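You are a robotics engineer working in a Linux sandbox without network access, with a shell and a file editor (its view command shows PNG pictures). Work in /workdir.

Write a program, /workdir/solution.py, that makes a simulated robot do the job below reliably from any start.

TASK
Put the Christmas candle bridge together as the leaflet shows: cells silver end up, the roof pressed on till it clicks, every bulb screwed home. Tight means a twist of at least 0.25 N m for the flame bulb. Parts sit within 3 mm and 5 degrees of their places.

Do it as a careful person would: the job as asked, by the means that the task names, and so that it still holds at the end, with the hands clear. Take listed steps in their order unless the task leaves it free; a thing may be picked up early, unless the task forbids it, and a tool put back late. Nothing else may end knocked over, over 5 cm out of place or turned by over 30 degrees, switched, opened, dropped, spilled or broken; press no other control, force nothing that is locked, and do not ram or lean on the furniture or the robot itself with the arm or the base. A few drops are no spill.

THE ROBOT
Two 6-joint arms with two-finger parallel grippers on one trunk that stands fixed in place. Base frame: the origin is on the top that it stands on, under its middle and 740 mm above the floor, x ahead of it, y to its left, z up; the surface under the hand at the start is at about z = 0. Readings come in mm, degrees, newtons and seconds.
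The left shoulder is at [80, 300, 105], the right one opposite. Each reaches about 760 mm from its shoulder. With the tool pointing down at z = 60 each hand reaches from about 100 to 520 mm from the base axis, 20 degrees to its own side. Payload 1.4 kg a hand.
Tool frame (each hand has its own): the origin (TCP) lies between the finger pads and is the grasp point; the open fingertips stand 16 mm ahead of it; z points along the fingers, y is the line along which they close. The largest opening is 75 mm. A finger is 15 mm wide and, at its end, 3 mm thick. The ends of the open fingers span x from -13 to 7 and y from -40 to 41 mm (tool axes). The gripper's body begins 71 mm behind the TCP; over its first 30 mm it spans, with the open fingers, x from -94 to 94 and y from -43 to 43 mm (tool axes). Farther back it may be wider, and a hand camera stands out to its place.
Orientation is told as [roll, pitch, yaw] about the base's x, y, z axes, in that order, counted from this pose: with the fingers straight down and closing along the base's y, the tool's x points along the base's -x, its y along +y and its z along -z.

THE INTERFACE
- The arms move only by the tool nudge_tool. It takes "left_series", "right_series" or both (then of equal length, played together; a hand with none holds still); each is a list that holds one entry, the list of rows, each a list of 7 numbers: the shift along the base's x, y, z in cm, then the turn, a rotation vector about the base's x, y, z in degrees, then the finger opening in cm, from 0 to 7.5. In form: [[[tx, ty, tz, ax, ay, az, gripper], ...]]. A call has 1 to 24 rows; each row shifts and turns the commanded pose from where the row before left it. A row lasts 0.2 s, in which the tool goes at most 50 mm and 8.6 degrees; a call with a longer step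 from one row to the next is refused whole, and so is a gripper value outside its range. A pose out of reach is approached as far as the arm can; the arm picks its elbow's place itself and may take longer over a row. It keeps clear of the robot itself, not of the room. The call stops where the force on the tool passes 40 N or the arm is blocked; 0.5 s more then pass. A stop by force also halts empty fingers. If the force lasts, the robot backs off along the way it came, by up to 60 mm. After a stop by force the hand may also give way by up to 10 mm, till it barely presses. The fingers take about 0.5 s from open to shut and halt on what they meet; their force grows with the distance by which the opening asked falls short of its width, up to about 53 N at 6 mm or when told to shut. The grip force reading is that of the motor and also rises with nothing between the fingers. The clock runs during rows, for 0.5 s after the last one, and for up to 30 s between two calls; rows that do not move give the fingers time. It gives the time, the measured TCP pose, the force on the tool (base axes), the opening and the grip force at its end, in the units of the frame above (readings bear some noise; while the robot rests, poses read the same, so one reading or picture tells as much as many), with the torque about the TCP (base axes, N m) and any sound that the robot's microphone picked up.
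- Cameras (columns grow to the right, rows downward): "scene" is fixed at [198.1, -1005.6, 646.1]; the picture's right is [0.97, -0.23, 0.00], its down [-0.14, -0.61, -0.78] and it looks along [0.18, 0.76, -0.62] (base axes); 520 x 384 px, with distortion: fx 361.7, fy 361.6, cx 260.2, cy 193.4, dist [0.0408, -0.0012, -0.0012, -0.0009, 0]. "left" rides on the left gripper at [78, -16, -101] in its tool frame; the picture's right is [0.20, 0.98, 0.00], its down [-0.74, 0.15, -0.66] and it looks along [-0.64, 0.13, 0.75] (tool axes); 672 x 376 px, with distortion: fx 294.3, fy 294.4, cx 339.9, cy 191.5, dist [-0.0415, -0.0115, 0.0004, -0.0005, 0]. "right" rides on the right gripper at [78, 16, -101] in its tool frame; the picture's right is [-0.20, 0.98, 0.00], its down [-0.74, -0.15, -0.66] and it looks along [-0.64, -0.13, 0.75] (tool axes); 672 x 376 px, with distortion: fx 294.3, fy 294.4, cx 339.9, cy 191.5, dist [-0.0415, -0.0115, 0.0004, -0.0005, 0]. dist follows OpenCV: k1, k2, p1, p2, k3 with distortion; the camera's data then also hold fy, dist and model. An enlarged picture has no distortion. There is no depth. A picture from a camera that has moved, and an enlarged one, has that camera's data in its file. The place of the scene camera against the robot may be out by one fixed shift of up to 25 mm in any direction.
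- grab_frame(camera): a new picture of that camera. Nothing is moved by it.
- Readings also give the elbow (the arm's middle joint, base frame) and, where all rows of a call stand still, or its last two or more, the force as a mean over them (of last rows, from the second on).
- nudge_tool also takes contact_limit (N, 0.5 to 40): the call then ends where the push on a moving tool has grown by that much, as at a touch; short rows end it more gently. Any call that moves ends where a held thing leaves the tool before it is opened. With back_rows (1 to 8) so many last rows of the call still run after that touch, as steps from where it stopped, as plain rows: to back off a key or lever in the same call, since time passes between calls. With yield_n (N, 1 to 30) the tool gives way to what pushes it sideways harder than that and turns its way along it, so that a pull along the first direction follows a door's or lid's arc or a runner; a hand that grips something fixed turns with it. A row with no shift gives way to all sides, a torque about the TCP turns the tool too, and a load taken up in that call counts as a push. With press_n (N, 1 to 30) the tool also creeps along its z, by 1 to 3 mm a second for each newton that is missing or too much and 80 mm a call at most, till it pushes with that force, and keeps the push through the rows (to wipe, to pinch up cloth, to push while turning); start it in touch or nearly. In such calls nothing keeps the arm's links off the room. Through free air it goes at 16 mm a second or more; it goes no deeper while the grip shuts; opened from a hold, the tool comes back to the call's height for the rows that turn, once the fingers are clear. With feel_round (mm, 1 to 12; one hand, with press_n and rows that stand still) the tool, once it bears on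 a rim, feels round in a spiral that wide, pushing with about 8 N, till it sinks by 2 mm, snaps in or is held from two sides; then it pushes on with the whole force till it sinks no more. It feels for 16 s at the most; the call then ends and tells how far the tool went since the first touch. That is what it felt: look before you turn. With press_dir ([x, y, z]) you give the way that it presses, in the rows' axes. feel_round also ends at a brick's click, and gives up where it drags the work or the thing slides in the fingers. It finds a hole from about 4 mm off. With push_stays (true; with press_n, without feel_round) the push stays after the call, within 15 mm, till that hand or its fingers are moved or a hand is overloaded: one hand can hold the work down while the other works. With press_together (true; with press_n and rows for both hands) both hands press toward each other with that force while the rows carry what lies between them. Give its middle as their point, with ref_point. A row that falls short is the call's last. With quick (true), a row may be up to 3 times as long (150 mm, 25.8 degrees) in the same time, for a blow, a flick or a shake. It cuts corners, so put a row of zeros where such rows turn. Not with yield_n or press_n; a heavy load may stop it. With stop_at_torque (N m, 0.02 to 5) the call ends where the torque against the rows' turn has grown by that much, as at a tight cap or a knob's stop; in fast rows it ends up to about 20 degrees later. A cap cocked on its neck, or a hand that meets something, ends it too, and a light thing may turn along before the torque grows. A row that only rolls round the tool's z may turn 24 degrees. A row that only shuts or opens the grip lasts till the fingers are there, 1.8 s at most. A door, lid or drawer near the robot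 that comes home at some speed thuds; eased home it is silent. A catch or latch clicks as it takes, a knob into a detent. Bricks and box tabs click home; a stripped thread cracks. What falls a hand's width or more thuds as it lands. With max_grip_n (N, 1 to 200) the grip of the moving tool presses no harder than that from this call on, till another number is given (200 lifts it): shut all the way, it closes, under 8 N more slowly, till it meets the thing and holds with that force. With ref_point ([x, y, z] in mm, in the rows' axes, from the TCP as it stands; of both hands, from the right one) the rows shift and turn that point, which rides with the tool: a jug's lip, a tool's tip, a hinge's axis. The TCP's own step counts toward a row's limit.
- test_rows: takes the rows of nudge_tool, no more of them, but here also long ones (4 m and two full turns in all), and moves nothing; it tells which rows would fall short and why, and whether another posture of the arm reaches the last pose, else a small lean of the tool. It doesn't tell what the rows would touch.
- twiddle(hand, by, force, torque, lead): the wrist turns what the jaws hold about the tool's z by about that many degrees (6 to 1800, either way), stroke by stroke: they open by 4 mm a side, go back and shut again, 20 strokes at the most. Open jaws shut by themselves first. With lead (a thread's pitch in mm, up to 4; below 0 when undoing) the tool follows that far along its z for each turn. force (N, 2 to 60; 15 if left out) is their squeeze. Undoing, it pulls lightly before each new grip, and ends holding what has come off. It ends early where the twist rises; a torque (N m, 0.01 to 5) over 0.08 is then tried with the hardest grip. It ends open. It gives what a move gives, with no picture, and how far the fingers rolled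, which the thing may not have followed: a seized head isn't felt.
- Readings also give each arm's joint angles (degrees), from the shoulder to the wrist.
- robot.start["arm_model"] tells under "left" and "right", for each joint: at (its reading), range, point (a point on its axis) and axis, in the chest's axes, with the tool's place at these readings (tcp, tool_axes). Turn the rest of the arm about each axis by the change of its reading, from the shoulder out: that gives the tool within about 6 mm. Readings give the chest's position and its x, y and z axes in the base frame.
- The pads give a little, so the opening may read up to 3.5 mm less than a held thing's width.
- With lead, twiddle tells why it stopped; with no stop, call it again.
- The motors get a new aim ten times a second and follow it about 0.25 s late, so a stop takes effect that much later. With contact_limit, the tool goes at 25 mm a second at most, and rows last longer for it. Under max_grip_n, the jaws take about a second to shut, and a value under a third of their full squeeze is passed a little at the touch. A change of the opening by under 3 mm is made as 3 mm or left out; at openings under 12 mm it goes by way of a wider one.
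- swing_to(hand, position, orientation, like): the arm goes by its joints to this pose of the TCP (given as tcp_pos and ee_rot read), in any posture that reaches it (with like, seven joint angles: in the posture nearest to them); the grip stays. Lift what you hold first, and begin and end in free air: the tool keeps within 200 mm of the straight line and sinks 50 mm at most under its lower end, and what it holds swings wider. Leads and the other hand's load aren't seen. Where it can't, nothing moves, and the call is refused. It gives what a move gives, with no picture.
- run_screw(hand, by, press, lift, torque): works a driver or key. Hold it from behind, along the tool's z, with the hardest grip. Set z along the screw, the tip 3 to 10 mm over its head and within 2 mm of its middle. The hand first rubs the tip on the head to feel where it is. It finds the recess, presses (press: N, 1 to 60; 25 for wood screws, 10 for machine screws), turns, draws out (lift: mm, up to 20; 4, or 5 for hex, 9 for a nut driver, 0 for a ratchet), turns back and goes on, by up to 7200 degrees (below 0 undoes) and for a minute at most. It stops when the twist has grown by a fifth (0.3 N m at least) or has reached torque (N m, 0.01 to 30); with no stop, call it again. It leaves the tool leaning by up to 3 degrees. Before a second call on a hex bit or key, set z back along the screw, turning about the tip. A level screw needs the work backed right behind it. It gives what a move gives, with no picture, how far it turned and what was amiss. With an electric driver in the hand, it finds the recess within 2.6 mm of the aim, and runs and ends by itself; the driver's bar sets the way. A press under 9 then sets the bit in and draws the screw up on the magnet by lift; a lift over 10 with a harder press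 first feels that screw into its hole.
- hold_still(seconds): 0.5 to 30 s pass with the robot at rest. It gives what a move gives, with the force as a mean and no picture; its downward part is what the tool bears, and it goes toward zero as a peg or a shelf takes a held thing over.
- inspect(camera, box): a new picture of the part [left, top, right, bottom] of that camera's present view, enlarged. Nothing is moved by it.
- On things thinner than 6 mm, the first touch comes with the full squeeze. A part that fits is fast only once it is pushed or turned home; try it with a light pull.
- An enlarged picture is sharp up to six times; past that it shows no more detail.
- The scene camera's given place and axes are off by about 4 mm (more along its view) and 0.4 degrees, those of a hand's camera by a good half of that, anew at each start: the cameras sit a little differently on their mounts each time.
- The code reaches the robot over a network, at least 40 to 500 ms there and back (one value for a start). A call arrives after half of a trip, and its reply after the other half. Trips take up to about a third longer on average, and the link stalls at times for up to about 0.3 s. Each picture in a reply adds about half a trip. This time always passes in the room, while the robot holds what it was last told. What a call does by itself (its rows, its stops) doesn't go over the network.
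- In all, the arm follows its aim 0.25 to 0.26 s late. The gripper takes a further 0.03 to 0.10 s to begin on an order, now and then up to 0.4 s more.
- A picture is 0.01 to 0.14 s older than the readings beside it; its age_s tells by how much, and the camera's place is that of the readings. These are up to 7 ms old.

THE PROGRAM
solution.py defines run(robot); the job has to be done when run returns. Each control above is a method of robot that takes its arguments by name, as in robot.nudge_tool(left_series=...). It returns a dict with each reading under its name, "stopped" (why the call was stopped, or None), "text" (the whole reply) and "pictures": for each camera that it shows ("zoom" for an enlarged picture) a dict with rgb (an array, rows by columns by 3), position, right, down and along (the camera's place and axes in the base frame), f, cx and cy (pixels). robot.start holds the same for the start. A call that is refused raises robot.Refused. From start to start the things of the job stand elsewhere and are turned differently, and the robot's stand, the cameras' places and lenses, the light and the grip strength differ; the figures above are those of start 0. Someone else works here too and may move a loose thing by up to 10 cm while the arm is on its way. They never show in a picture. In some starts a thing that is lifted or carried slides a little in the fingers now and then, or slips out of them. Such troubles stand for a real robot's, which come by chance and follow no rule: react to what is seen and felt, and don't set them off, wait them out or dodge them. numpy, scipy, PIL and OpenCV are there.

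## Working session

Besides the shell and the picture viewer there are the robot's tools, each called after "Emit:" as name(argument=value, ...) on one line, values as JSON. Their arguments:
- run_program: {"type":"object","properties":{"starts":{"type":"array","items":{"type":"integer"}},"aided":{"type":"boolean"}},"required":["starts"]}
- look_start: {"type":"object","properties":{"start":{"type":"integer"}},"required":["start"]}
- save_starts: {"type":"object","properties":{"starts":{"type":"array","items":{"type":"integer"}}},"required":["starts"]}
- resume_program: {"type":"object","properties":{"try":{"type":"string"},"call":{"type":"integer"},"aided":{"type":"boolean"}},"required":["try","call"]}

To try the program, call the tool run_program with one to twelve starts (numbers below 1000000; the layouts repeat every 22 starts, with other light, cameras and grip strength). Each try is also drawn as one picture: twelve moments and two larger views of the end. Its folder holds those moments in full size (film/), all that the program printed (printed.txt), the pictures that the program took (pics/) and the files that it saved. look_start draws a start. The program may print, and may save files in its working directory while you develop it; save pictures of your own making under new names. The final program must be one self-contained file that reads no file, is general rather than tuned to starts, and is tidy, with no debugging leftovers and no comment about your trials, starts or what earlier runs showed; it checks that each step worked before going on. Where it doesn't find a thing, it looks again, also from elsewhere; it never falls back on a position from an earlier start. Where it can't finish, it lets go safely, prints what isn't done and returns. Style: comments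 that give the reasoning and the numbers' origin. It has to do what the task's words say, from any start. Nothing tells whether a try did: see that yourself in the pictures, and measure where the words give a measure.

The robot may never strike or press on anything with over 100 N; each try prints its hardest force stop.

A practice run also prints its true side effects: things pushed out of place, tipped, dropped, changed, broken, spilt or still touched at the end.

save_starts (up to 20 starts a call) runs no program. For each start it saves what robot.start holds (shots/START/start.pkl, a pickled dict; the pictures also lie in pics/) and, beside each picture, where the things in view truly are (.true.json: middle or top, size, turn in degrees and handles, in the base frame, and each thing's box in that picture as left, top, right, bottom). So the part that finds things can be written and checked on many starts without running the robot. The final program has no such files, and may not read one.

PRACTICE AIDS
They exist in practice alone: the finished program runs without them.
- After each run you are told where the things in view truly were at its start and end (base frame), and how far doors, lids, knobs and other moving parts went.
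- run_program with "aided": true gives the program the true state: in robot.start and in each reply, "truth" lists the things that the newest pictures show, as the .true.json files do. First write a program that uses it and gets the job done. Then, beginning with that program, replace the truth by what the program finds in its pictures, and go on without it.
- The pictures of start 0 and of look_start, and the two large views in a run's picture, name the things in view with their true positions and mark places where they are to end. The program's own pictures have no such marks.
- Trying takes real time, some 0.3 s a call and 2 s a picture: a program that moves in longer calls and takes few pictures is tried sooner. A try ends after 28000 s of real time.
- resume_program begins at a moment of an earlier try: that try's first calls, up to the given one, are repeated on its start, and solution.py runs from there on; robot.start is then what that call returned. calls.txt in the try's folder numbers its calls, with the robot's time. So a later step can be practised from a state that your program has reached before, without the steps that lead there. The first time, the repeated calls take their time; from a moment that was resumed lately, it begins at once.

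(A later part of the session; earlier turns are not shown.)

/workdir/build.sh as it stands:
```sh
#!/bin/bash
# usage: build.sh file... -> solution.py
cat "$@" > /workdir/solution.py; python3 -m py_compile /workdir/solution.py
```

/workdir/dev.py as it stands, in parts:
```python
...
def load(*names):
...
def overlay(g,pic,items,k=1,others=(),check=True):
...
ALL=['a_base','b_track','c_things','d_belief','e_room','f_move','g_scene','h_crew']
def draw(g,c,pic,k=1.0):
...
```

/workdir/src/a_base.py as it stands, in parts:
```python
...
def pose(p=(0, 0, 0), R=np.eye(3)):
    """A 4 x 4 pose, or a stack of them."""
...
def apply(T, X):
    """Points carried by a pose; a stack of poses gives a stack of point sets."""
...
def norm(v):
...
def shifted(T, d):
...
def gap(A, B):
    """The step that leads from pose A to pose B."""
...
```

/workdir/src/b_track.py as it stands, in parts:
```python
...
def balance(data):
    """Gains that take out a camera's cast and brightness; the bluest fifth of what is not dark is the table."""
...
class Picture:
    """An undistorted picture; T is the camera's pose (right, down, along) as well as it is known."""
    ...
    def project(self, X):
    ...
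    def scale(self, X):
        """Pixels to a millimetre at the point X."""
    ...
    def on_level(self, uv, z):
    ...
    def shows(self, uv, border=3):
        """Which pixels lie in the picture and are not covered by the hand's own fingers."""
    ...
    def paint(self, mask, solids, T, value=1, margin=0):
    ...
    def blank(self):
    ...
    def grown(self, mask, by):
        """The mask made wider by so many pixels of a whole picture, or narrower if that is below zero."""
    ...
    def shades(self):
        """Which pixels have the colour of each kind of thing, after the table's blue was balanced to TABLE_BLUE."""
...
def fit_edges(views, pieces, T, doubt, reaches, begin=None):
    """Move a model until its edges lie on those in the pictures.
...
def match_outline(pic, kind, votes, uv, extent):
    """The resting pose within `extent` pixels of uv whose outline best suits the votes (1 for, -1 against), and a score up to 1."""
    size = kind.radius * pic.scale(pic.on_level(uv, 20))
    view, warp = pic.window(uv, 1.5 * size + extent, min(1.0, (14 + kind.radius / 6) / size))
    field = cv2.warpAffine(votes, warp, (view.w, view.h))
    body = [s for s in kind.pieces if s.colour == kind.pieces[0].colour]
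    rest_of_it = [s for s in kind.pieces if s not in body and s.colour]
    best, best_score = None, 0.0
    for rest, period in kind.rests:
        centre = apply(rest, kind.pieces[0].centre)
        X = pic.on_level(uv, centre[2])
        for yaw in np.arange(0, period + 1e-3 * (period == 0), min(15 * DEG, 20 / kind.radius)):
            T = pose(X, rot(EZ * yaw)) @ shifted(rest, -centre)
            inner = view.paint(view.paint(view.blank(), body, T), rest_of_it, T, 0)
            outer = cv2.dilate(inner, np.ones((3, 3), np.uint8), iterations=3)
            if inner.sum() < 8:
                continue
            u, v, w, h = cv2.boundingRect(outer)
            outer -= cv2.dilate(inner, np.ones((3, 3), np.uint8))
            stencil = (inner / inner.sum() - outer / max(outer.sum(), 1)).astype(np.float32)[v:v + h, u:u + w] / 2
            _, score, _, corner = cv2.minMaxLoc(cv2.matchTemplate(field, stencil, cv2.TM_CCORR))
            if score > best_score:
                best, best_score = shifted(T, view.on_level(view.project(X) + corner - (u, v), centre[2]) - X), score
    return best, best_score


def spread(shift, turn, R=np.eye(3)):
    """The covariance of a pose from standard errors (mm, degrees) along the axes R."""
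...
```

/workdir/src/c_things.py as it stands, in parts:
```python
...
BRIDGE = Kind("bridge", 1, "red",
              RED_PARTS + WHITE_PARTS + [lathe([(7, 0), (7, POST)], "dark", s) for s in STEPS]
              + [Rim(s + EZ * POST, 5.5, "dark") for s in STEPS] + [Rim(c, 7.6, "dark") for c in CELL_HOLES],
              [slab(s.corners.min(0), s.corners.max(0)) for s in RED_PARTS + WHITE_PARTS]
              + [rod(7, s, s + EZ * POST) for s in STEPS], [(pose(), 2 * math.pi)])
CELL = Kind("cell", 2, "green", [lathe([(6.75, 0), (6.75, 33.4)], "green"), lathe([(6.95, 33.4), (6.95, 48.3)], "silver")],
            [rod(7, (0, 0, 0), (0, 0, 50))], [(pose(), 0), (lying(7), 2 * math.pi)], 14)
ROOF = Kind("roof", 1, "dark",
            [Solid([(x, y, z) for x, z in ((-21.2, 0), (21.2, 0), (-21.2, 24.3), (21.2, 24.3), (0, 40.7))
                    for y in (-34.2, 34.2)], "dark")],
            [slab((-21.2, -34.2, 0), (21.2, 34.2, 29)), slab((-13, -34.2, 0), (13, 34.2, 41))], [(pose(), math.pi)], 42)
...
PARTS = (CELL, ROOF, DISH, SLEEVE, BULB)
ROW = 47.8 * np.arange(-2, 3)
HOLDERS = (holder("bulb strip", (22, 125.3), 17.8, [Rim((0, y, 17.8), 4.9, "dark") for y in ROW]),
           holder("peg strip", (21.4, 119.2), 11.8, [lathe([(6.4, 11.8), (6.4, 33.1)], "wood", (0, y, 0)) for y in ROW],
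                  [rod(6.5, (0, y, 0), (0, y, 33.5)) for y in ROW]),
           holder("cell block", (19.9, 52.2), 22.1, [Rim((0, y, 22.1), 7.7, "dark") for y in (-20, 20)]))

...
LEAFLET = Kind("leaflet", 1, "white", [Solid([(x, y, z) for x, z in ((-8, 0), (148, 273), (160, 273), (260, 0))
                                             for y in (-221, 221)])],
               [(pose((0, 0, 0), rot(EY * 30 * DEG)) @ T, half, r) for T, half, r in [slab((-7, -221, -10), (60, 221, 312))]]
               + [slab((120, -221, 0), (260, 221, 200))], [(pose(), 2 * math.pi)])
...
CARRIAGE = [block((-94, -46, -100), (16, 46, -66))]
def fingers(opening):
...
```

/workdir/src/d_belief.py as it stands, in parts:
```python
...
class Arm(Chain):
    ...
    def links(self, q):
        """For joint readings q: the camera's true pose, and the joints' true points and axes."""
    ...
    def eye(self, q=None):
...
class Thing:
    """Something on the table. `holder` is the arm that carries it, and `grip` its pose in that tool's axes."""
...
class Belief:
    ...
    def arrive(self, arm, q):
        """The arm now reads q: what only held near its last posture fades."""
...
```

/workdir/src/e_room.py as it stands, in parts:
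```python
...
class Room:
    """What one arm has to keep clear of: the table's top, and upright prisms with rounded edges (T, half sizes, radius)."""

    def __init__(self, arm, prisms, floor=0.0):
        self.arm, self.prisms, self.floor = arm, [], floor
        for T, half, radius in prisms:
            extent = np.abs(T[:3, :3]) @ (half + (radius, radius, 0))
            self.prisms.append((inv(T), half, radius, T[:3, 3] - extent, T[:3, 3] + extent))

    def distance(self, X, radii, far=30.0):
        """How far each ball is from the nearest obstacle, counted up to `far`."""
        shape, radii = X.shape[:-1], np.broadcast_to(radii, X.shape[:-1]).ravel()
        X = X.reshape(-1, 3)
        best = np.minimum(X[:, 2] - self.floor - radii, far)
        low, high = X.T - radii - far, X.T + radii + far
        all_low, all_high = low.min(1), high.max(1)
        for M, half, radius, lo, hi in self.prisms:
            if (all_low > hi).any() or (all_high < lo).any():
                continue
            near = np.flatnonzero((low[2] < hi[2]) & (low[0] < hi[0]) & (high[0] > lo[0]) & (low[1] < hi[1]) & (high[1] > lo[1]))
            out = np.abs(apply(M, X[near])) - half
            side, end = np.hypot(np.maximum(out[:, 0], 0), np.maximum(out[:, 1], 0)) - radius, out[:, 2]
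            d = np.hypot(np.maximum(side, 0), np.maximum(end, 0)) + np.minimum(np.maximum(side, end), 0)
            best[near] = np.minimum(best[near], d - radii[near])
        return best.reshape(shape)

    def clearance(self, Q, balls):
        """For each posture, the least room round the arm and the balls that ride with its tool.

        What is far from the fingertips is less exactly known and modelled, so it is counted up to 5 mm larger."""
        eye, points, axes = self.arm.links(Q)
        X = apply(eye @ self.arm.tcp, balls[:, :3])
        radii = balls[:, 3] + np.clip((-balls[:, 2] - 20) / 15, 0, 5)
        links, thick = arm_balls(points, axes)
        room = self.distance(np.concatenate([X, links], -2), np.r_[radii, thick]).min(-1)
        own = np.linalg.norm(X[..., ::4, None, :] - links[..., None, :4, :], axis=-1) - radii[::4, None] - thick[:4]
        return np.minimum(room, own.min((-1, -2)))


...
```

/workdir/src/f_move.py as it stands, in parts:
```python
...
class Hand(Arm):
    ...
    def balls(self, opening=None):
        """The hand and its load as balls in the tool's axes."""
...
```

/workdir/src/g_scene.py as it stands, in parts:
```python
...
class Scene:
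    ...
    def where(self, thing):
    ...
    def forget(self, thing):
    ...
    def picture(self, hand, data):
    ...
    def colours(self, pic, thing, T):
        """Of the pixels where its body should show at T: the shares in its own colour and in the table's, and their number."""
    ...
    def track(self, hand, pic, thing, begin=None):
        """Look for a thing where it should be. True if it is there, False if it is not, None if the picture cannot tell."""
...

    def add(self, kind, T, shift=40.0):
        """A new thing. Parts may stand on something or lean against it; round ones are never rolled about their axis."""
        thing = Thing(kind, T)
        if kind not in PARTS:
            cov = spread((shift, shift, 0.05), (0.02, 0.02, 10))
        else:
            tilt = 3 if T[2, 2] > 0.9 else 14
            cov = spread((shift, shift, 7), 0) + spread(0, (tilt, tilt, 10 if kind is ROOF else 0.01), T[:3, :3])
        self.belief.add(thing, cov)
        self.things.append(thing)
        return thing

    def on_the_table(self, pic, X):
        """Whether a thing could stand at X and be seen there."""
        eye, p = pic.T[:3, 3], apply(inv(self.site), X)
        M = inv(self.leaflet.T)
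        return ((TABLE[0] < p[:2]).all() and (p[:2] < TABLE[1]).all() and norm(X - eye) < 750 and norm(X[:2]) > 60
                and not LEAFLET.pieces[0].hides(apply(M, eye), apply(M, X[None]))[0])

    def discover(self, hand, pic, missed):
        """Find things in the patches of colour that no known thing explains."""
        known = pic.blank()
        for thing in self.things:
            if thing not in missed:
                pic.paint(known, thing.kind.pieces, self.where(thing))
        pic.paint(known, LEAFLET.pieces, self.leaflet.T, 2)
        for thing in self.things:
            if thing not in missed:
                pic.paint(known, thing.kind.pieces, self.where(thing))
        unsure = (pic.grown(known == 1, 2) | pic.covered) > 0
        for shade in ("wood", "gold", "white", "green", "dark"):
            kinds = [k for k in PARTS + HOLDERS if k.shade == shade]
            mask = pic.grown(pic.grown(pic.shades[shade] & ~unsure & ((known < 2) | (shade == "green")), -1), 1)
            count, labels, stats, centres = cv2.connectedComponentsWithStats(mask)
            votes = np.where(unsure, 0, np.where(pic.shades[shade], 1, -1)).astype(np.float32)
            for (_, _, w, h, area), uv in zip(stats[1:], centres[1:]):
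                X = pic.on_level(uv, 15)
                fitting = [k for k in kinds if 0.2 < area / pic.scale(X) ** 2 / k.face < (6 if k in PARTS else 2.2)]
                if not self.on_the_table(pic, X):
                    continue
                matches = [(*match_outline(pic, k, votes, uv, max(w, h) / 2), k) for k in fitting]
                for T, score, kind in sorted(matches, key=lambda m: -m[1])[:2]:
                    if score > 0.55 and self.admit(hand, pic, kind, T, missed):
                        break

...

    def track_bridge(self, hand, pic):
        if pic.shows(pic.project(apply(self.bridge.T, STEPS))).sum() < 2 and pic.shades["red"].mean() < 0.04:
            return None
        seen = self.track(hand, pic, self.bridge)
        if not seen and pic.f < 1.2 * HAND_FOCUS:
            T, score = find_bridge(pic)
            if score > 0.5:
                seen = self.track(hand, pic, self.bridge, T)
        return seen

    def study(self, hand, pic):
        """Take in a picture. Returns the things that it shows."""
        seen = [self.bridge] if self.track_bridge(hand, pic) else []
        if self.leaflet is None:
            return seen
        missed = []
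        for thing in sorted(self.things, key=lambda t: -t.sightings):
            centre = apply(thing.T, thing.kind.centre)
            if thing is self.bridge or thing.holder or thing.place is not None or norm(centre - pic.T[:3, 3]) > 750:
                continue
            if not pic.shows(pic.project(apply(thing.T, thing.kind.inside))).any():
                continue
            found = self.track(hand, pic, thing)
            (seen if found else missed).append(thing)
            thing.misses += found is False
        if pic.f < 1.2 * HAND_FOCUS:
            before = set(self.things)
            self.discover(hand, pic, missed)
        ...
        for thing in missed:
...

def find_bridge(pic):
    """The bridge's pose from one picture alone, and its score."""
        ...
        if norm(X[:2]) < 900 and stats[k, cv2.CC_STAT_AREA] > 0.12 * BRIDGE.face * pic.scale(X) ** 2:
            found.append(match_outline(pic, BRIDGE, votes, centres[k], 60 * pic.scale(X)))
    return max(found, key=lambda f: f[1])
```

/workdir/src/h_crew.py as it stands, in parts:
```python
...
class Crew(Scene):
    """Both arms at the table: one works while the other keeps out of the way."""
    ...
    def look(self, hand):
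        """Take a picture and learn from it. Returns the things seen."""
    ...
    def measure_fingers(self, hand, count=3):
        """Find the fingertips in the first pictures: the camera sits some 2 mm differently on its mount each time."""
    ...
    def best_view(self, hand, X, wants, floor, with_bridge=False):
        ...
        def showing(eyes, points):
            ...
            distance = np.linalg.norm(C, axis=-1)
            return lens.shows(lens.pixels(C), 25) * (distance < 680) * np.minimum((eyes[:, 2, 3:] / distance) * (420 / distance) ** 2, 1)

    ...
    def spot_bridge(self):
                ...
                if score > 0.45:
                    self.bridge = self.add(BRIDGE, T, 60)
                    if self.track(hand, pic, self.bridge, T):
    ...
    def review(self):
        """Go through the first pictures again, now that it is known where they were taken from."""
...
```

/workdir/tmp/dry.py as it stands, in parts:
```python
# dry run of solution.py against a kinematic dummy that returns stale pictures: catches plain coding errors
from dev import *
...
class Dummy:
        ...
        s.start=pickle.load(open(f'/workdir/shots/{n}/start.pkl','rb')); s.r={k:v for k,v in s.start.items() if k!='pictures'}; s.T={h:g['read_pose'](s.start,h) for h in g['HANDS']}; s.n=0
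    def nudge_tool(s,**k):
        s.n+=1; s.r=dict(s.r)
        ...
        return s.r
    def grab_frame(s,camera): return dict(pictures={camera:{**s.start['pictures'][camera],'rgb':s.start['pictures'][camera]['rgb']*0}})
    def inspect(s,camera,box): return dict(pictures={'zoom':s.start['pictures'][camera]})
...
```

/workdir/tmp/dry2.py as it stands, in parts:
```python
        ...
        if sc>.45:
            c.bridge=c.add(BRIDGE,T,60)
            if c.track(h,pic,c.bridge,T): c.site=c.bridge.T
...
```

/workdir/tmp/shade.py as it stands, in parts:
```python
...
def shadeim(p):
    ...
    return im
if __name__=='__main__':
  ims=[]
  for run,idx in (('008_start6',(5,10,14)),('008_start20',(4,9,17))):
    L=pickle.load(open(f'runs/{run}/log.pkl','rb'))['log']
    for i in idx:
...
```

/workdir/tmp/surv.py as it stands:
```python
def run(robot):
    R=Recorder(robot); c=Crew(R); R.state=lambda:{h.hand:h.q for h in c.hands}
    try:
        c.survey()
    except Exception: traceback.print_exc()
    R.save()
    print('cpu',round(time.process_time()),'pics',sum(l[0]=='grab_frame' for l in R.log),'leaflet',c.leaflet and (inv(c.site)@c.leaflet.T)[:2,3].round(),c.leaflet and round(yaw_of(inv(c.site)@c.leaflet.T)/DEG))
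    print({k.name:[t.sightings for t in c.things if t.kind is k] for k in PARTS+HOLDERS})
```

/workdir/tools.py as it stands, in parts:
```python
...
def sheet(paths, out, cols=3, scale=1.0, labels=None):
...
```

View /workdir/tmp/a.png

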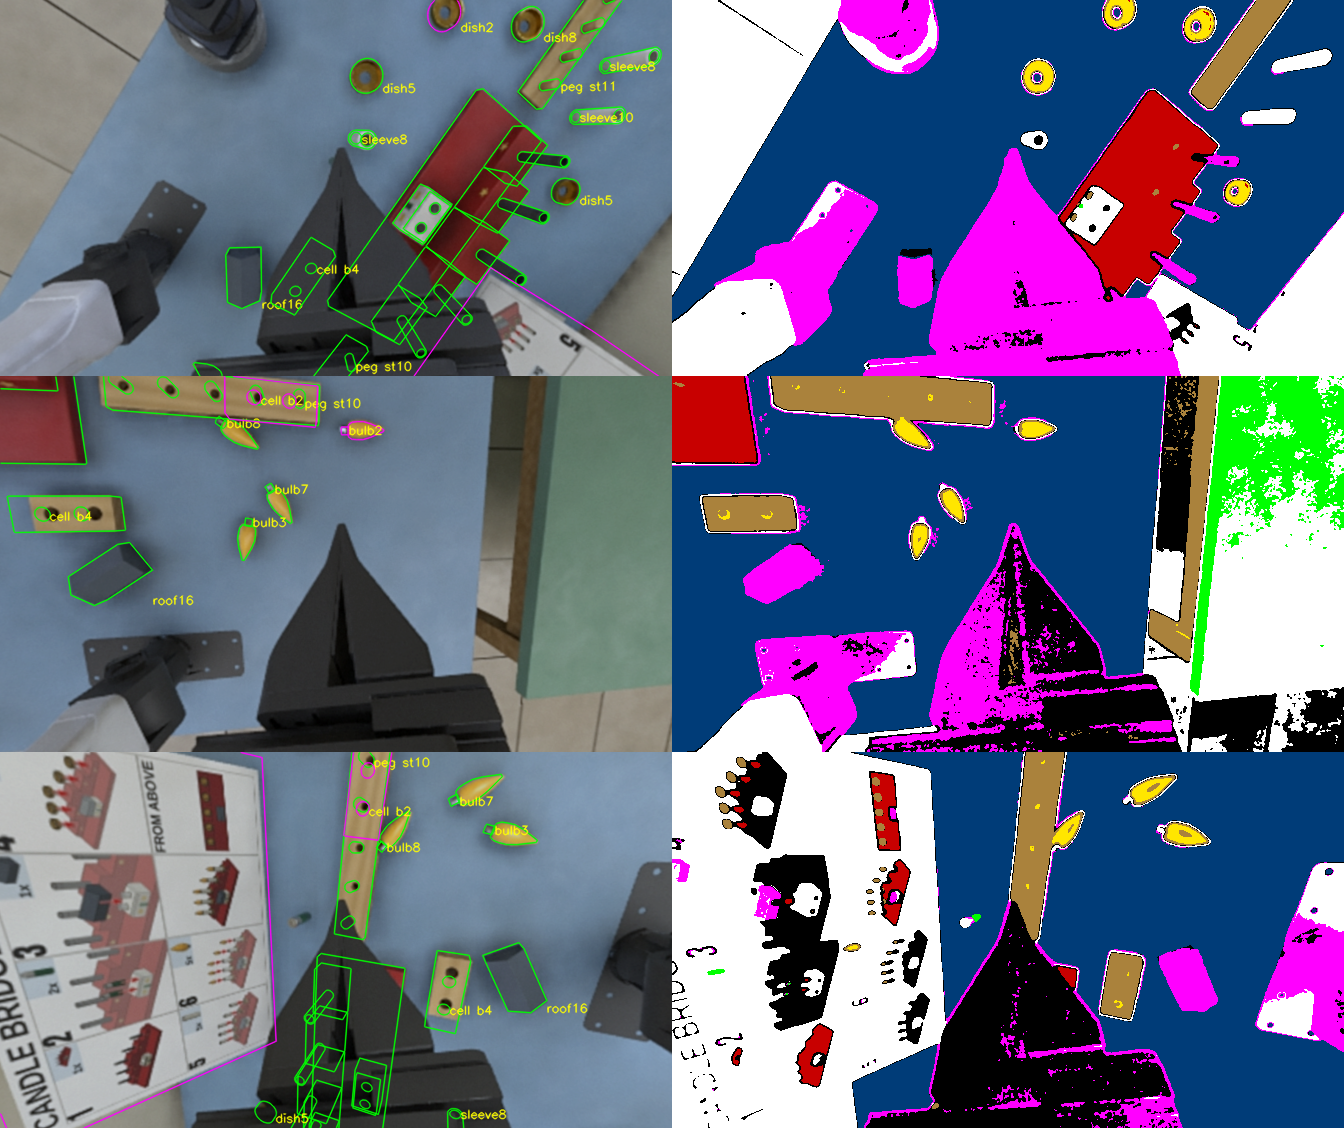

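```bash
cd /workdir; python3 - <<'E'
s=open('/workdir/src/c_things.py').read()
s=s.replace('(22, 125.3), 17.8','(22, 119), 17.8').replace('(19.9, 52.2), 22.1','(19.9, 41), 22.1')
open('/workdir/src/c_things.py','w').write(s)
E
cat > tmp/hold2.py <<'E'
from dev import *
g=load(*ALL); globals().update(g)
from dry import Dummy
D=pickle.load(open('runs/011_start6/log.pkl','rb'))
R=Dummy(0); R.start=D['start']; c=Crew(R); H={h.hand:h for h in c.hands}; ims=[]
for tag,kind in (('cellholder',HOLDERS[2]),('bulbstrip',HOLDERS[0]),('pegstrip',HOLDERS[1]),('green cell',CELL)):
  n=0
  for l in D['log']:
    if l['tag']!=tag: continue
    h=H[l['hand']]; p=Picture(l['pic'],c.gains[h.hand]); p.T=l['eye']; p.covered=p.grown(p.paint(p.blank(),fingers(75)+CARRIAGE,p.T@h.tcp),2)
    X={'cellholder':(252,-276,12),'bulbstrip':(388,-425,10),'pegstrip':(385,310,10),'green cell':(201,-58,17)}[tag]
    votes=np.where(p.covered,0,np.where(p.shades[kind.shade],1,-1)).astype(np.float32)
    T,sc=match_outline(p,kind,votes,p.project(np.array(X,float)),30)
    f=fit_edges([(p,[])],kind.pieces,T,spread((30,30,3),(1,1,10)),(10,6,3,2)); print(tag,round(sc,2),round(f.share,2),f.T[:3,3])
    z=Picture(l['zoom'][0],c.gains[h.hand]); z.T=p.T
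    if n<2: ims.append(overlay(g,z,[(kind.pieces,f.T)]))
    n+=1
sheet(ims,'tmp/a.png',2,.75,labels=['']*9)
E
./py tmp/hold2.py
```

```text
cellholder 0.55 0.89 [ 253.16 -218.63    0.77]
cellholder 0.76 0.87 [ 253.23 -218.26    1.08]
cellholder 0.51 0.09 [ 270.75 -201.28    0.6 ]
cellholder 0.76 0.46 [ 253.7  -237.44   -0.45]
bulbstrip 0.84 0.98 [ 389.02 -383.44   -0.69]
bulbstrip 0.7 0.96 [ 389.24 -383.22    0.87]
bulbstrip 0.79 0.96 [ 388.32 -384.24   -0.06]
bulbstrip 0.84 0.96 [ 389.46 -381.61    0.49]
pegstrip 0.74 1.0 [385.56 302.14  -0.05]
pegstrip 0.81 0.99 [383.49 304.34   0.16]
pegstrip 0.82 1.0 [385.96 304.67   0.24]
pegstrip 0.85 1.0 [384.25 305.32  -0.41]
green cell 0.26 0.0 [ 226.4  -123.94   -0.  ]
green cell 0.76 0.49 [199.99 -46.66   7.44]
green cell 0.79 0.96 [201.43 -47.84  -0.94]
green cell 0.74 0.34 [177.82 -32.85   7.21]
```

View /workdir/tmp/a.png

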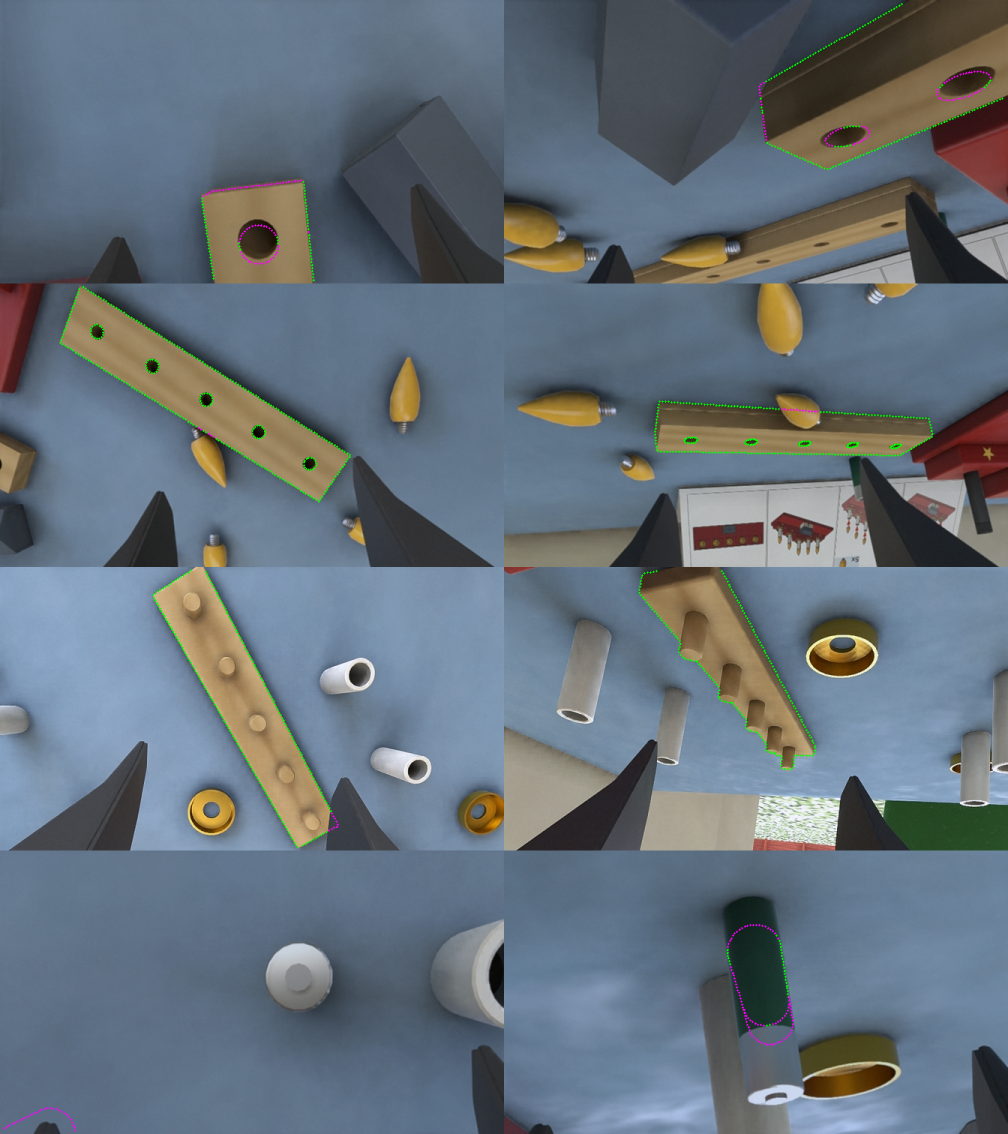

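```bash
cd /workdir; python3 - <<'E'
s=open('/workdir/src/c_things.py').read()
s=s.replace('(19.9, 41), 22.1','(19.9, 42), 22.1')
open('/workdir/src/c_things.py','w').write(s)

s=open('/workdir/src/b_track.py').read()
s=s.replace('''"""The resting pose within `extent` pixels of uv whose outline best suits the votes (1 for, -1 against), and a score up to 1."""''',
'''"""Resting poses within `extent` pixels of uv whose outline suits the votes (1 for, -1 against), with scores up to 1.

    The best of each rest and half turn is given, best first."""''')
s=s.replace('''    best, best_score = None, 0.0
    for rest, period in kind.rests:''','''    best = {}
    for k, (rest, period) in enumerate(kind.rests):''')
s=s.replace('''            if score > best_score:
                best, best_score = shifted(T, view.on_level(view.project(X) + corner - (u, v), centre[2]) - X), score
    return best, best_score
''','''            if score > best.get((k, yaw // math.pi), (0, 0))[1]:
                best[k, yaw // math.pi] = shifted(T, view.on_level(view.project(X) + corner - (u, v), centre[2]) - X), score
    return sorted(best.values(), key=lambda match: -match[1])
''')
open('/workdir/src/b_track.py','w').write(s)

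s=open('/workdir/src/g_scene.py').read()
s=s.replace("found.append(match_outline(pic, BRIDGE, votes, centres[k], 60 * pic.scale(X)))","found += match_outline(pic, BRIDGE, votes, centres[k], 60 * pic.scale(X))")
a=s.index('    def add(self, kind'); b=s.index('    def on_the_table')
s=s[:a]+'''    def add(self, kind, T):
        thing = Thing(kind, T)
        self.belief.add(thing, first_doubt(kind, T))
        self.things.append(thing)
        return thing

'''+s[b:]
a=s.index('                matches = [('); b=s.index('    def track_bridge')
s=s[:a]+'''                matches = [(score, k, T) for k in fitting for T, score in match_outline(pic, k, votes, uv, max(w, h) / 2)]
                self.admit(hand, pic, [m[1:] for m in sorted(matches, key=lambda m: -m[0])[:3] if m[0] > 0.5], missed)

    def admit(self, hand, pic, matches, missed):
        """Take the match whose edges bear it out best for a new thing; it replaces one that was not found there."""
        things, best, best_share = self.things, None, 0.68
        self.things = [t for t in things if t not in missed]
        for kind, T in matches:
            if pic.shows(pic.project(apply(T, kind.inside))).mean() > 0.85:
                trial = Thing(kind, T)
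                fit = self.fit(pic, trial, first_doubt(kind, T), T)
                own, _, count = self.colours(pic, trial, fit.T)
                if fit.hits >= 12 and fit.share > best_share and own > 0.7 and count > 8 and abs(fit.T[2, 3] - T[2, 3]) < 22:
                    best, best_share = (kind, T, fit.T), fit.share
        self.things = things
        if best:
            kind, T, fitted = best
            for old in [t for t in missed if t in things and t.kind.shade == kind.shade]:
                if norm(apply(old.T, old.kind.centre) - apply(fitted, kind.centre)) < 0.8 * max(kind.radius, old.kind.radius):
                    self.forget(old)
            thing = self.add(kind, T)
            if not self.track(hand, pic, thing, fitted):
                self.forget(thing)

'''+s[b:]
s=s.replace('''def find_bridge(pic):''','''def first_doubt(kind, T):
    """How far a match may be off. Parts may stand on something or lean against it; round ones need no roll."""
    if kind not in PARTS:
        return spread((60, 60, 0.05), (0.02, 0.02, 10))
    tilt = 3 if T[2, 2] > 0.9 else 14
    return spread((40, 40, 7), 0) + spread(0, (tilt, tilt, 10 if kind is ROOF else 0.01), T[:3, :3])


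def find_bridge(pic):''')
s=s.replace('''        known = pic.blank()
        for thing in self.things:
            if thing not in missed:
                pic.paint(known, thing.kind.pieces, self.where(thing))
        pic.paint(known, LEAFLET.pieces, self.leaflet.T, 2)
''','''        known = pic.paint(pic.blank(), LEAFLET.pieces, self.leaflet.T, 2)
''')
open('/workdir/src/g_scene.py','w').write(s)
s=open('/workdir/src/h_crew.py').read()
s=s.replace("self.add(BRIDGE, T, 60)","self.add(BRIDGE, T)").replace("np.minimum((eyes[:, 2, 3:] / distance) * (420 / distance) ** 2, 1)","np.minimum((340 / distance) ** 2, 1)")
open('/workdir/src/h_crew.py','w').write(s)
E
sed -i 's/c.add(BRIDGE,T,60)/c.add(BRIDGE,T)/' tmp/dry2.py; ./py tmp/dry2.py 008_start6 | tail -n +6| cut -c1-150;  ./py tmp/dry2.py 008_start20 | cut -c1-1150
```

```text
 4.703110933303833 [402.18 -46.19   0.02] [ 124. -228.]
bridge 29 [368.18 -46.18  76.42] 0
bulb 5 [ 453.25 -524.01   11.66] 96
bulb 8 [ 339.76 -411.7    10.41] 90
bulb 5 [ 348.61 -564.06   10.14] 90
bulb 8 [ 213.95 -413.67   10.09] 90
bulb 8 [ 257.32 -457.58    9.92] 91
bulb 6 [ 260.45 -455.67   11.14] 81
bulb strip 13 [ 380.51 -390.35    8.89] 0
cell 11 [ 457.1  -290.13   24.07] 0
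cell block 15 [ 247.11 -226.17   11.04] 0
dish 6 [205.29 454.54   5.26] 0
dish 8 [532.3  114.83   5.38] 0
dish 8 [309.86 251.74   5.29] 0
dish 9 [204.55 191.31   5.68] 0
dish 6 [164.63  60.93   5.62] 0
peg strip 7 [382.31 298.91  16.54] 0
roof 16 [ 175.92 -252.7    20.28] 0
sleeve 9 [456.96 295.8   30.59] 0
sleeve 10 [468.13 211.68  30.67] 0
sleeve 8 [200.87 -11.36  30.61] 0
sleeve 9 [212.57 400.46  30.6 ] 0
sleeve 12 [208.56 306.29  30.44] 0
[('candle sleeve', (209.0, -15.0, 31.0)), ('candle sleeve', (217.0, 302.0, 31.0)), ('candle sleeve', (221.0, 396.0, 31.0)), ('candle sleeve', (465.0, 
(array([0.73, 0.09, 1.37, 1.36, 1.4 , 1.59]), np.float64(128.17846749780372))
spot left 0.0
spot right 0.0
spot left 0.0
spot right 0.38373860716819763
spot left 0.0
spot right 0.4917542040348053
left 0; right 1; left 1; right 1; left 0; right 0; left 0; right 0; left 0; right 0; left 0; right 0; left 1; right 0; left 0; right 1; left 0; right 1; left 0; right 1; left 0; right 1; left 0; right 1; left 0; right 1; 
 5.05225682258606 [ 425.96 -196.51    0.02] [ 112. -318.]
bridge 22 [ 402.46 -221.08   76.42] 0
bulb 3 [ 701.37 -584.57   11.61] 84
bulb 4 [ 352.43 -331.85    8.7 ] 90
bulb 4 [ 352.45 -331.82    8.68] 90
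bulb 3 [ 536.44 -396.8    11.34] 85
bulb 3 [ 724.07 -385.76   10.26] 87
bulb strip 4 [ 662.57 -429.64    8.89] 0
cell 1 [ 392.27 -486.51   19.29] 2
cell block 3 [ 449.09 -432.65   11.05] 0
dish 7 [ 130.   -123.77    6.45] 6
dish 7 [119.77 221.94   5.38] 0
dish 3 [ 317.49 -292.71    5.36] 0
dish 3 [ 202.03 -272.32   -9.39] 4
dish 1 [295.84 181.24  -6.37] 2
peg strip 12 [161.67  28.89  16.55] 0
sleeve 10 [  99.29 -187.39   30.9 ] 0
sleeve 5 [ 97.9  -40.68  30.48] 0
sleeve 3 [  2.42 105.63  30.62] 0
sleeve 5 [   1.39 -133.39   25.18] 1
[('candle sleeve', (-45.0, 62.0, 31.0)), ('candle sleeve', (13.0, -134.0, 31.0)), ('candle sleeve', (15.0, 105.0, 31.0)), ('candle sleeve', (105.0, -189.0, 31.0)), ('candle sleeve', (107.0, -42.0, 31.0)), ('drip dish', (135.0, 219.0, 6.0)), ('drip dish', (138.0, -125.0, 6.0)), ('drip dish', (208.0, -275.0, 6.0)), ('drip dish', (311.0, 178.0, 6.0)), ('drip dish', (320.0, -300.0, 6.0)), ('flame bulb', (355.0, -339.0, 10.0)), ('flame bulb', (538.0, -408.0, 10.0)), ('flame bulb', (638.0, -363.0, 10.0)), ('flame bulb', (700.0, -601.0, 10.0)), ('flame bulb', (725.0, -402.0, 10.0)), ('green cell', (163.0, -347.0, 25.0)), ('green cell', (386.0, -492.0, 25.0))]
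(array([ 1.03, -0.08,  1.63,  1.3 ,  1.75, -1.83]), np.float64(130.42180181709415))
```

```bash
cd /workdir; python3 - <<'E'
s=open('/workdir/src/g_scene.py').read()
s=s.replace('''            (seen if found else missed).append(thing)
''','''            # Two entries that have run together are one thing; the better known one stays.
            if any(t.kind is thing.kind and norm(apply(t.T, t.kind.centre) - apply(thing.T, t.kind.centre)) < 0.4 * t.kind.radius
                   for t in seen):
                self.forget(thing)
                continue
            (seen if found else missed).append(thing)
''')
open('/workdir/src/g_scene.py','w').write(s)
E
./build.sh src/{a_base,b_track,c_things,d_belief,e_room,f_move,g_scene,h_crew}.py tmp/rec.py tmp/surv.py
```

```text
(no output)
```

Emit:
run_program(starts=[0,20], aided=true)

```text
start 0: the program ran to its end; ended at 133 s after 89 calls; force stops 1, the hardest at 59 N; side effects: none; picture: runs/012_start0/film.png
truly, at the start (base frame, mm): drip dish middle [259.0, 197.0, 6.0], turned 6.0 degrees; candle sleeve middle [231.0, 22.0, 31.0], turned -140.0 degrees; drip dish middle [602.0, 72.0, 6.0], turned -150.0 degrees; candle sleeve middle [349.0, 116.0, 31.0], turned 28.0 degrees; drip dish middle [277.0, 119.0, 6.0], turned -6.0 degrees; candle sleeve middle [289.0, 69.0, 31.0], turned 10.0 degrees; drip dish middle [178.0, -178.0, 6.0], turned 67.0 degrees; candle sleeve middle [210.0, 101.0, 31.0], turned 149.0 degrees; drip dish middle [484.0, -174.0, 6.0], turned -148.0 degrees; candle sleeve middle [218.0, -77.0, 31.0], turned -45.0 degrees; green cell middle [472.0, -322.0, 25.0], turned 45.0 degrees; green cell middle [200.0, -475.0, 25.0], turned -53.0 degrees; flame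 bulb middle [349.0, -586.0, 10.0], turned 82.0 degrees; flame bulb middle [312.0, -457.0, 10.0], turned -82.0 degrees; flame bulb middle [171.0, -389.0, 10.0], turned -153.0 degrees; flame bulb middle [220.0, -535.0, 10.0], turned -28.0 degrees
truly, at the end (base frame, mm): drip dish middle [259.0, 197.0, 6.0], turned 6.0 degrees; candle sleeve middle [231.0, 22.0, 31.0], turned -140.0 degrees; drip dish middle [602.0, 72.0, 6.0], turned -150.0 degrees; candle sleeve middle [349.0, 116.0, 31.0], turned 28.0 degrees; drip dish middle [277.0, 119.0, 6.0], turned -6.0 degrees; candle sleeve middle [289.0, 69.0, 31.0], turned 10.0 degrees; drip dish middle [178.0, -178.0, 6.0], turned 67.0 degrees; candle sleeve middle [210.0, 101.0, 31.0], turned 149.0 degrees; drip dish middle [484.0, -174.0, 6.0], turned -148.0 degrees; candle sleeve middle [218.0, -77.0, 31.0], turned -45.0 degrees; green cell middle [472.0, -322.0, 25.0], turned 45.0 degrees; green cell middle [200.0, -475.0, 25.0], turned -53.0 degrees; flame bulb middle [349.0, -586.0, 10.0], turned 82.0 degrees; flame bulb middle [312.0, -457.0, 10.0], turned -82.0 degrees; flame bulb middle [171.0, -389.0, 10.0], turned -153.0 degrees; flame bulb middle [220.0, -535.0, 10.0], turned -28.0 degrees
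spot right 22 0.51
fingers right 0.0 [-0.32 -0.09 -0.41  0.   -0.   -0.  ]
fingers left 0.0 [0. 0. 0. 0. 0. 0.]
Traceback (most recent call last):
  File "solution.py", line 1491, in run
    c.survey()
    ~~~~~~~~^^
  File "solution.py", line 1459, in survey
    self.search(lambda: all(len(self.loose(kind)) >= kind.count for kind in PARTS))
    ~~~~~~~~~~~^^^^^^^^^^^^^^^^^^^^^^^^^^^^^^^^^^^^^^^^^^^^^^^^^^^^^^^^^^^^^^^^^^^^
  File "solution.py", line 1410, in search
    self.go(hand, q, 110)
    ~~~~~~~^^^^^^^^^^^^^^
  File "solution.py", line 1317, in go
    raise Trouble(f"the {hand.hand} arm was stopped on its way: {stop}")
<run_path>.Trouble: the right arm was stopped on its way: stopped in row 3 (right hand): the force on the tool passed its limit at 59 N (the readings are from after the stop); the commanded pose is now the measured one
cpu 8 pics 34 leaflet [-470. -690.] -14
{'cell': [3], 'roof': [2], 'dish': [8, 8, 6, 5, 9], 'sleeve': [5, 8, 8, 9, 1], 'bulb': [1, 1], 'bulb strip': [1], 'peg strip': [13], 'cell block': []}

start 20: the program ran to its end; ended at 10 s after 4 calls; force stops 0; side effects: none; picture: runs/012_start20/film.png
truly, at the start (base frame, mm): drip dish middle [135.0, 219.0, 6.0], turned 105.0 degrees; candle sleeve middle [13.0, -134.0, 31.0], turned -47.0 degrees; drip dish middle [208.0, -275.0, 6.0], turned -172.0 degrees; drip dish middle [138.0, -125.0, 6.0], turned -125.0 degrees; candle sleeve middle [15.0, 105.0, 31.0], turned 41.0 degrees; drip dish middle [311.0, 178.0, 6.0], turned -83.0 degrees; candle sleeve middle [107.0, -42.0, 31.0], turned 69.0 degrees; drip dish middle [320.0, -300.0, 6.0], turned 130.0 degrees; candle sleeve middle [105.0, -189.0, 31.0], turned 59.0 degrees; green cell middle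 [163.0, -347.0, 25.0], turned 126.0 degrees; green cell middle [386.0, -492.0, 25.0], turned 109.0 degrees; flame bulb middle [700.0, -601.0, 10.0], turned -162.0 degrees; flame bulb middle [538.0, -408.0, 10.0], turned 147.0 degrees; flame bulb middle [355.0, -339.0, 10.0], turned -61.0 degrees; flame bulb middle [725.0, -402.0, 10.0], turned 152.0 degrees; flame bulb middle [638.0, -363.0, 10.0], turned 134.0 degrees
truly, at the end (base frame, mm): drip dish middle [135.0, 219.0, 6.0], turned 105.0 degrees; candle sleeve middle [13.0, -134.0, 31.0], turned -47.0 degrees; drip dish middle [208.0, -275.0, 6.0], turned -172.0 degrees; candle sleeve middle [-45.0, 62.0, 31.0], turned -18.0 degrees; drip dish middle [138.0, -125.0, 6.0], turned -125.0 degrees; candle sleeve middle [15.0, 105.0, 31.0], turned 41.0 degrees; drip dish middle [311.0, 178.0, 6.0], turned -83.0 degrees; candle sleeve middle [107.0, -42.0, 31.0], turned 69.0 degrees; drip dish middle [320.0, -300.0, 6.0], turned 130.0 degrees; candle sleeve middle [105.0, -189.0, 31.0], turned 59.0 degrees; green cell middle [163.0, -347.0, 25.0], turned 126.0 degrees; green cell middle [386.0, -492.0, 25.0], turned 109.0 degrees; flame bulb middle [700.0, -601.0, 10.0], turned -162.0 degrees; flame bulb middle [538.0, -408.0, 10.0], turned 147.0 degrees; flame bulb middle [355.0, -339.0, 10.0], turned -61.0 degrees; flame bulb middle [725.0, -402.0, 10.0], turned 152.0 degrees
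spot right 22 0.5
Traceback (most recent call last):
  File "solution.py", line 1491, in run
    c.survey()
    ~~~~~~~~^^
  File "solution.py", line 1449, in survey
    self.use(hand)
    ~~~~~~~~^^^^^^
  File "solution.py", line 1329, in use
    self.park(other)
    ~~~~~~~~~^^^^^^^
  File "solution.py", line 1323, in park
    self.go(hand, Q[np.argmax(self.room(hand, alone=True).clearance(Q, hand.balls()) > 25)], still=0)
    ~~~~~~~^^^^^^^^^^^^^^^^^^^^^^^^^^^^^^^^^^^^^^^^^^^^^^^^^^^^^^^^^^^^^^^^^^^^^^^^^^^^^^^^^^^^^^^^^^
  File "solution.py", line 1313, in go
    raise Trouble("no free way")
<run_path>.Trouble: no free way
cpu 3 pics 1 leaflet None None
{'cell': [], 'roof': [], 'dish': [], 'sleeve': [], 'bulb': [], 'bulb strip': [], 'peg strip': [], 'cell block': []}
```

```bash
cd /workdir; cat > tmp/rs.py <<'E'
# replays the pictures of a recorded survey
from dev import *
g=load(*ALL); globals().update(g)
from dry import Dummy
from shade import shadeim
def replay(run,upto=999,verbose=False):
    D=pickle.load(open(f'runs/{run}/log.pkl','rb')); R=Dummy(0); R.start=D['start']; c=Crew(R); H={h.hand:h for h in c.hands}; n=0; first={h:0 for h in H}; c.shots=[]
    for name,k,r,Q in D['log']:
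        if name=='nudge_tool':
            for h in c.hands:
                if h.hand+'_series' in k: h.reply=r
        if name!='grab_frame' or k['camera']=='scene': continue
        h=H[k['camera']]; d=r['pictures'][h.hand]
        for o in c.hands: c.belief.arrive(o,Q[o.hand])
        c.shots.append((h,h.q,d))
        if c.bridge is None:
            c.gains[h.hand]=balance(d); pic=c.picture(h,d); T,sc=find_bridge(pic)
            if sc>.45:
                c.bridge=c.add(BRIDGE,T)
                if c.track(h,pic,c.bridge,T): c.site=c.bridge.T
                else: c.forget(c.bridge); c.bridge=None
            continue
        R.grab_frame=lambda camera:r; seen=c.look(h); n+=1
        if verbose: print(n,h.hand,[t.kind.name for t in seen])
        if n==14:
            for o in c.hands: c.measure_fingers(o)
            c.site=c.bridge.T; c.review()
        if n>=upto: break
    return c,D
def show(c,idx,shade=False,cols=3,scale=.66):
    ims=[]
    for i in idx:
        h,q,d=c.shots[i]; c.belief.arrive(h,q); p=c.picture(h,d); ims+=[draw(g,c,p)]+[shadeim(p)]*shade
    sheet(ims,'tmp/a.png',cols,scale,labels=[str(i) for i in idx for _ in range(1+shade)])
if __name__=='__main__':
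    c,D=replay(sys.argv[1],14,True); print(c.gains); show(c,[0,1,3,5,7,8,10,12],True,4,.5)
E
./py tmp/rs.py 012_start0
```

```text
1 right ['bridge']
2 right ['bridge']
3 right []
4 right []
5 right ['bridge']
6 right ['bridge']
7 right ['bridge']
8 right []
9 right ['bridge']
10 right ['bridge']
11 right ['bridge']
12 right ['bridge']
13 right []
14 right ['bridge']
fingers left 0.0 [0. 0. 0. 0. 0. 0.]
fingers right 0.92 [-2.62  0.81 -1.37 -0.   -0.01  0.01]
{'scene': array([0.84, 0.95, 1.09]), 'right': array([0.82, 0.9 , 1.  ]), 'left': array([0.92, 0.99, 1.07])}
```

View /workdir/tmp/a.png

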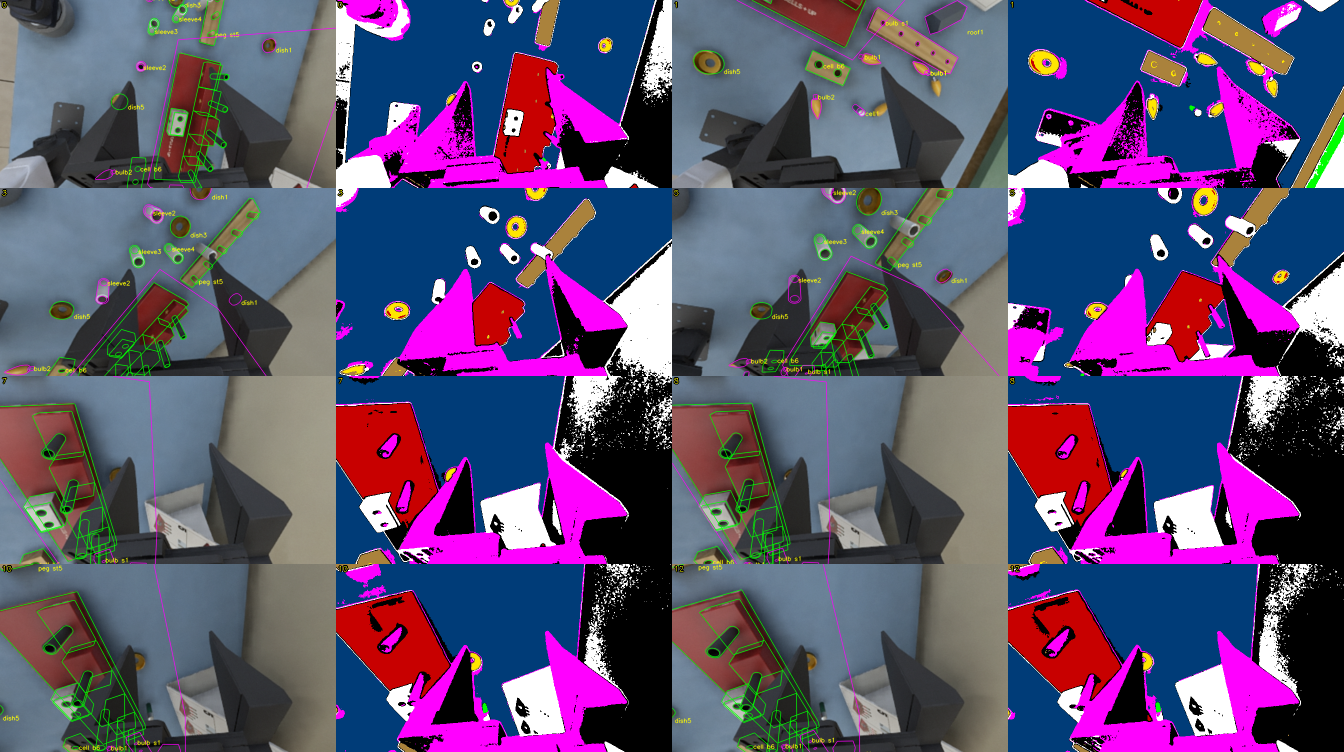

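```bash
cd /workdir; cat > tmp/t2.py <<'E'
from rs import *
c,D=replay('012_start0',3); h=c.hands[1]
for i in range(4):
    pic=Picture(c.shots[i][2],c.gains['right']); pic.T=pose(); pic.covered[int(pic.c[1]+.34*pic.f):]=1
    f=fit_edges([(pic,[])],fingers(75),h.tcp,spread(2,.15),(12,8,5,3,2)); print(f.share,f.total,gap(h.tcp,f.T))
print([n for n,*_ in D['log']][:30])
rng=np.random.default_rng(0); Q=np.radians(rng.uniform((0,-60,30,0,20,-112),(0,60,150,84,160,112),(60000,6))); eye=h.links(Q)[0]; T=eye@h.tcp
for floor in(215,130):
  k=(eye[:,2,2]<-.72)&(eye[:,2,3]<500)&(T[:,2,3]>floor+35); print(k.mean()); k[k]=Room(h,[],floor).clearance(Q[k],h.balls(0))>22; print(k.mean()); print(np.percentile(np.c_[np.degrees(Q[k]),eye[k,2,3],T[k,2,3],eye[k,2,2]],[2,20,50,80,98],axis=0))
E
./py tmp/t2.py
```

```text
0.8764044943820225 178 [ 0.6   1.66  2.36 -0.   -0.   -0.  ]
0.8876404494382022 178 [ 0.61  1.69  2.34 -0.   -0.   -0.  ]
0.9101123595505618 178 [ 0.6   1.68  2.33 -0.   -0.   -0.  ]
0.9608938547486033 179 [ 0.61  1.63  2.42 -0.   -0.   -0.  ]
['nudge_tool', 'nudge_tool', 'nudge_tool', 'grab_frame', 'nudge_tool', 'nudge_tool', 'nudge_tool', 'grab_frame', 'nudge_tool', 'grab_frame', 'nudge_tool', 'grab_frame', 'nudge_tool', 'grab_frame', 'nudge_tool', 'grab_frame', 'nudge_tool', 'grab_frame', 'nudge_tool', 'grab_frame', 'nudge_tool', 'nudge_tool', 'grab_frame', 'nudge_tool', 'nudge_tool', 'grab_frame', 'nudge_tool', 'grab_frame', 'nudge_tool', 'grab_frame']
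0.0109
0.0Traceback (most recent call last):
  File "/workdir/tmp/t2.py", line 9, in <module>
    k=(eye[:,2,2]<-.72)&(eye[:,2,3]<500)&(T[:,2,3]>floor+35); print(k.mean()); k[k]=Room(h,[],floor).clearance(Q[k],h.balls(0))>22; print(k.mean()); print(np.percentile(np.c_[np.degrees(Q[k]),eye[k,2,3],T[k,2,3],eye[k,2,2]],[2,20,50,80,98],axis=0))
                                                                                                                                                           ~~~~~~~~~~~~~^^^^^^^^^^^^^^^^^^^^^^^^^^^^^^^^^^^^^^^^^^^^^^^^^^^^^^^^^^^^^^^^^^^^^^^^^^^^^^^
    return _quantile_unchecked(
        a, q, axis, out, overwrite_input, method, keepdims, weights)
    return _ureduce(a,
                    func=_quantile_ureduce_func,
    ...<5 lines>...
                    overwrite_input=overwrite_input,
                    method=method)
    r = func(a, **kwargs)
    result = _quantile(arr,
                       quantiles=q,
    ...<2 lines>...
                       out=out,
                       weights=wgt)
    slices_having_nans = np.isnan(arr[-1, ...])
                                  ~~~^^^^^^^^^
IndexError: index -1 is out of bounds for axis 0 with size 0
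```

```bash
cd /workdir; python3 - <<'E'
s=open('/workdir/src/e_room.py').read()
s=s.replace("best = np.minimum(X[:, 2] - self.floor - radii, far)","best = np.minimum(X[:, 2] - radii, far)")
s=s.replace("""        return np.minimum(room, own.min((-1, -2)))""","""        return np.min([room, own.min((-1, -2)), (X[..., 2] - radii).min(-1) - self.floor], 0)""")
s=s.replace('''    """What one arm has to keep clear of: the table's top, and upright prisms with rounded edges (T, half sizes, radius)."""''','''    """What one arm has to keep clear of: the table's top, and prisms with rounded edges (T, half sizes, radius).

    Its hand also stays above the height `floor`."""''')
open('/workdir/src/e_room.py','w').write(s)
E
./py tmp/t2.py | tail -14
```

```text
0.0109
0.007983333333333334
[[   0.    -53.46   32.55   31.21   22.16 -109.33  356.49  256.86   -0.97]
 [   0.    -29.91   63.75   57.18   37.84  -75.59  390.11  282.87   -0.9 ]
 [   0.     -4.97   87.64   70.23   60.34   86.46  418.41  314.13   -0.81]
 [   0.     17.62  105.18   79.37  113.58  103.87  459.64  352.67   -0.76]
 [   0.     39.91  122.15   83.24  154.01  111.2   494.69  395.59   -0.73]]
0.028283333333333334
0.023566666666666666
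[[   0.    -55.66   34.48   20.38   22.48 -109.43  278.24  173.43   -0.99]
 [   0.    -29.56   67.07   50.06   39.    -82.99  313.15  203.41   -0.92]
 [   0.     -2.46   96.49   66.84   63.68   78.22  352.96  242.8    -0.84]
 [   0.     22.83  118.65   78.91  123.13  102.02  411.53  305.51   -0.77]
 [   0.     47.29  137.96   83.53  156.39  111.12  488.51  384.47   -0.73]]
```

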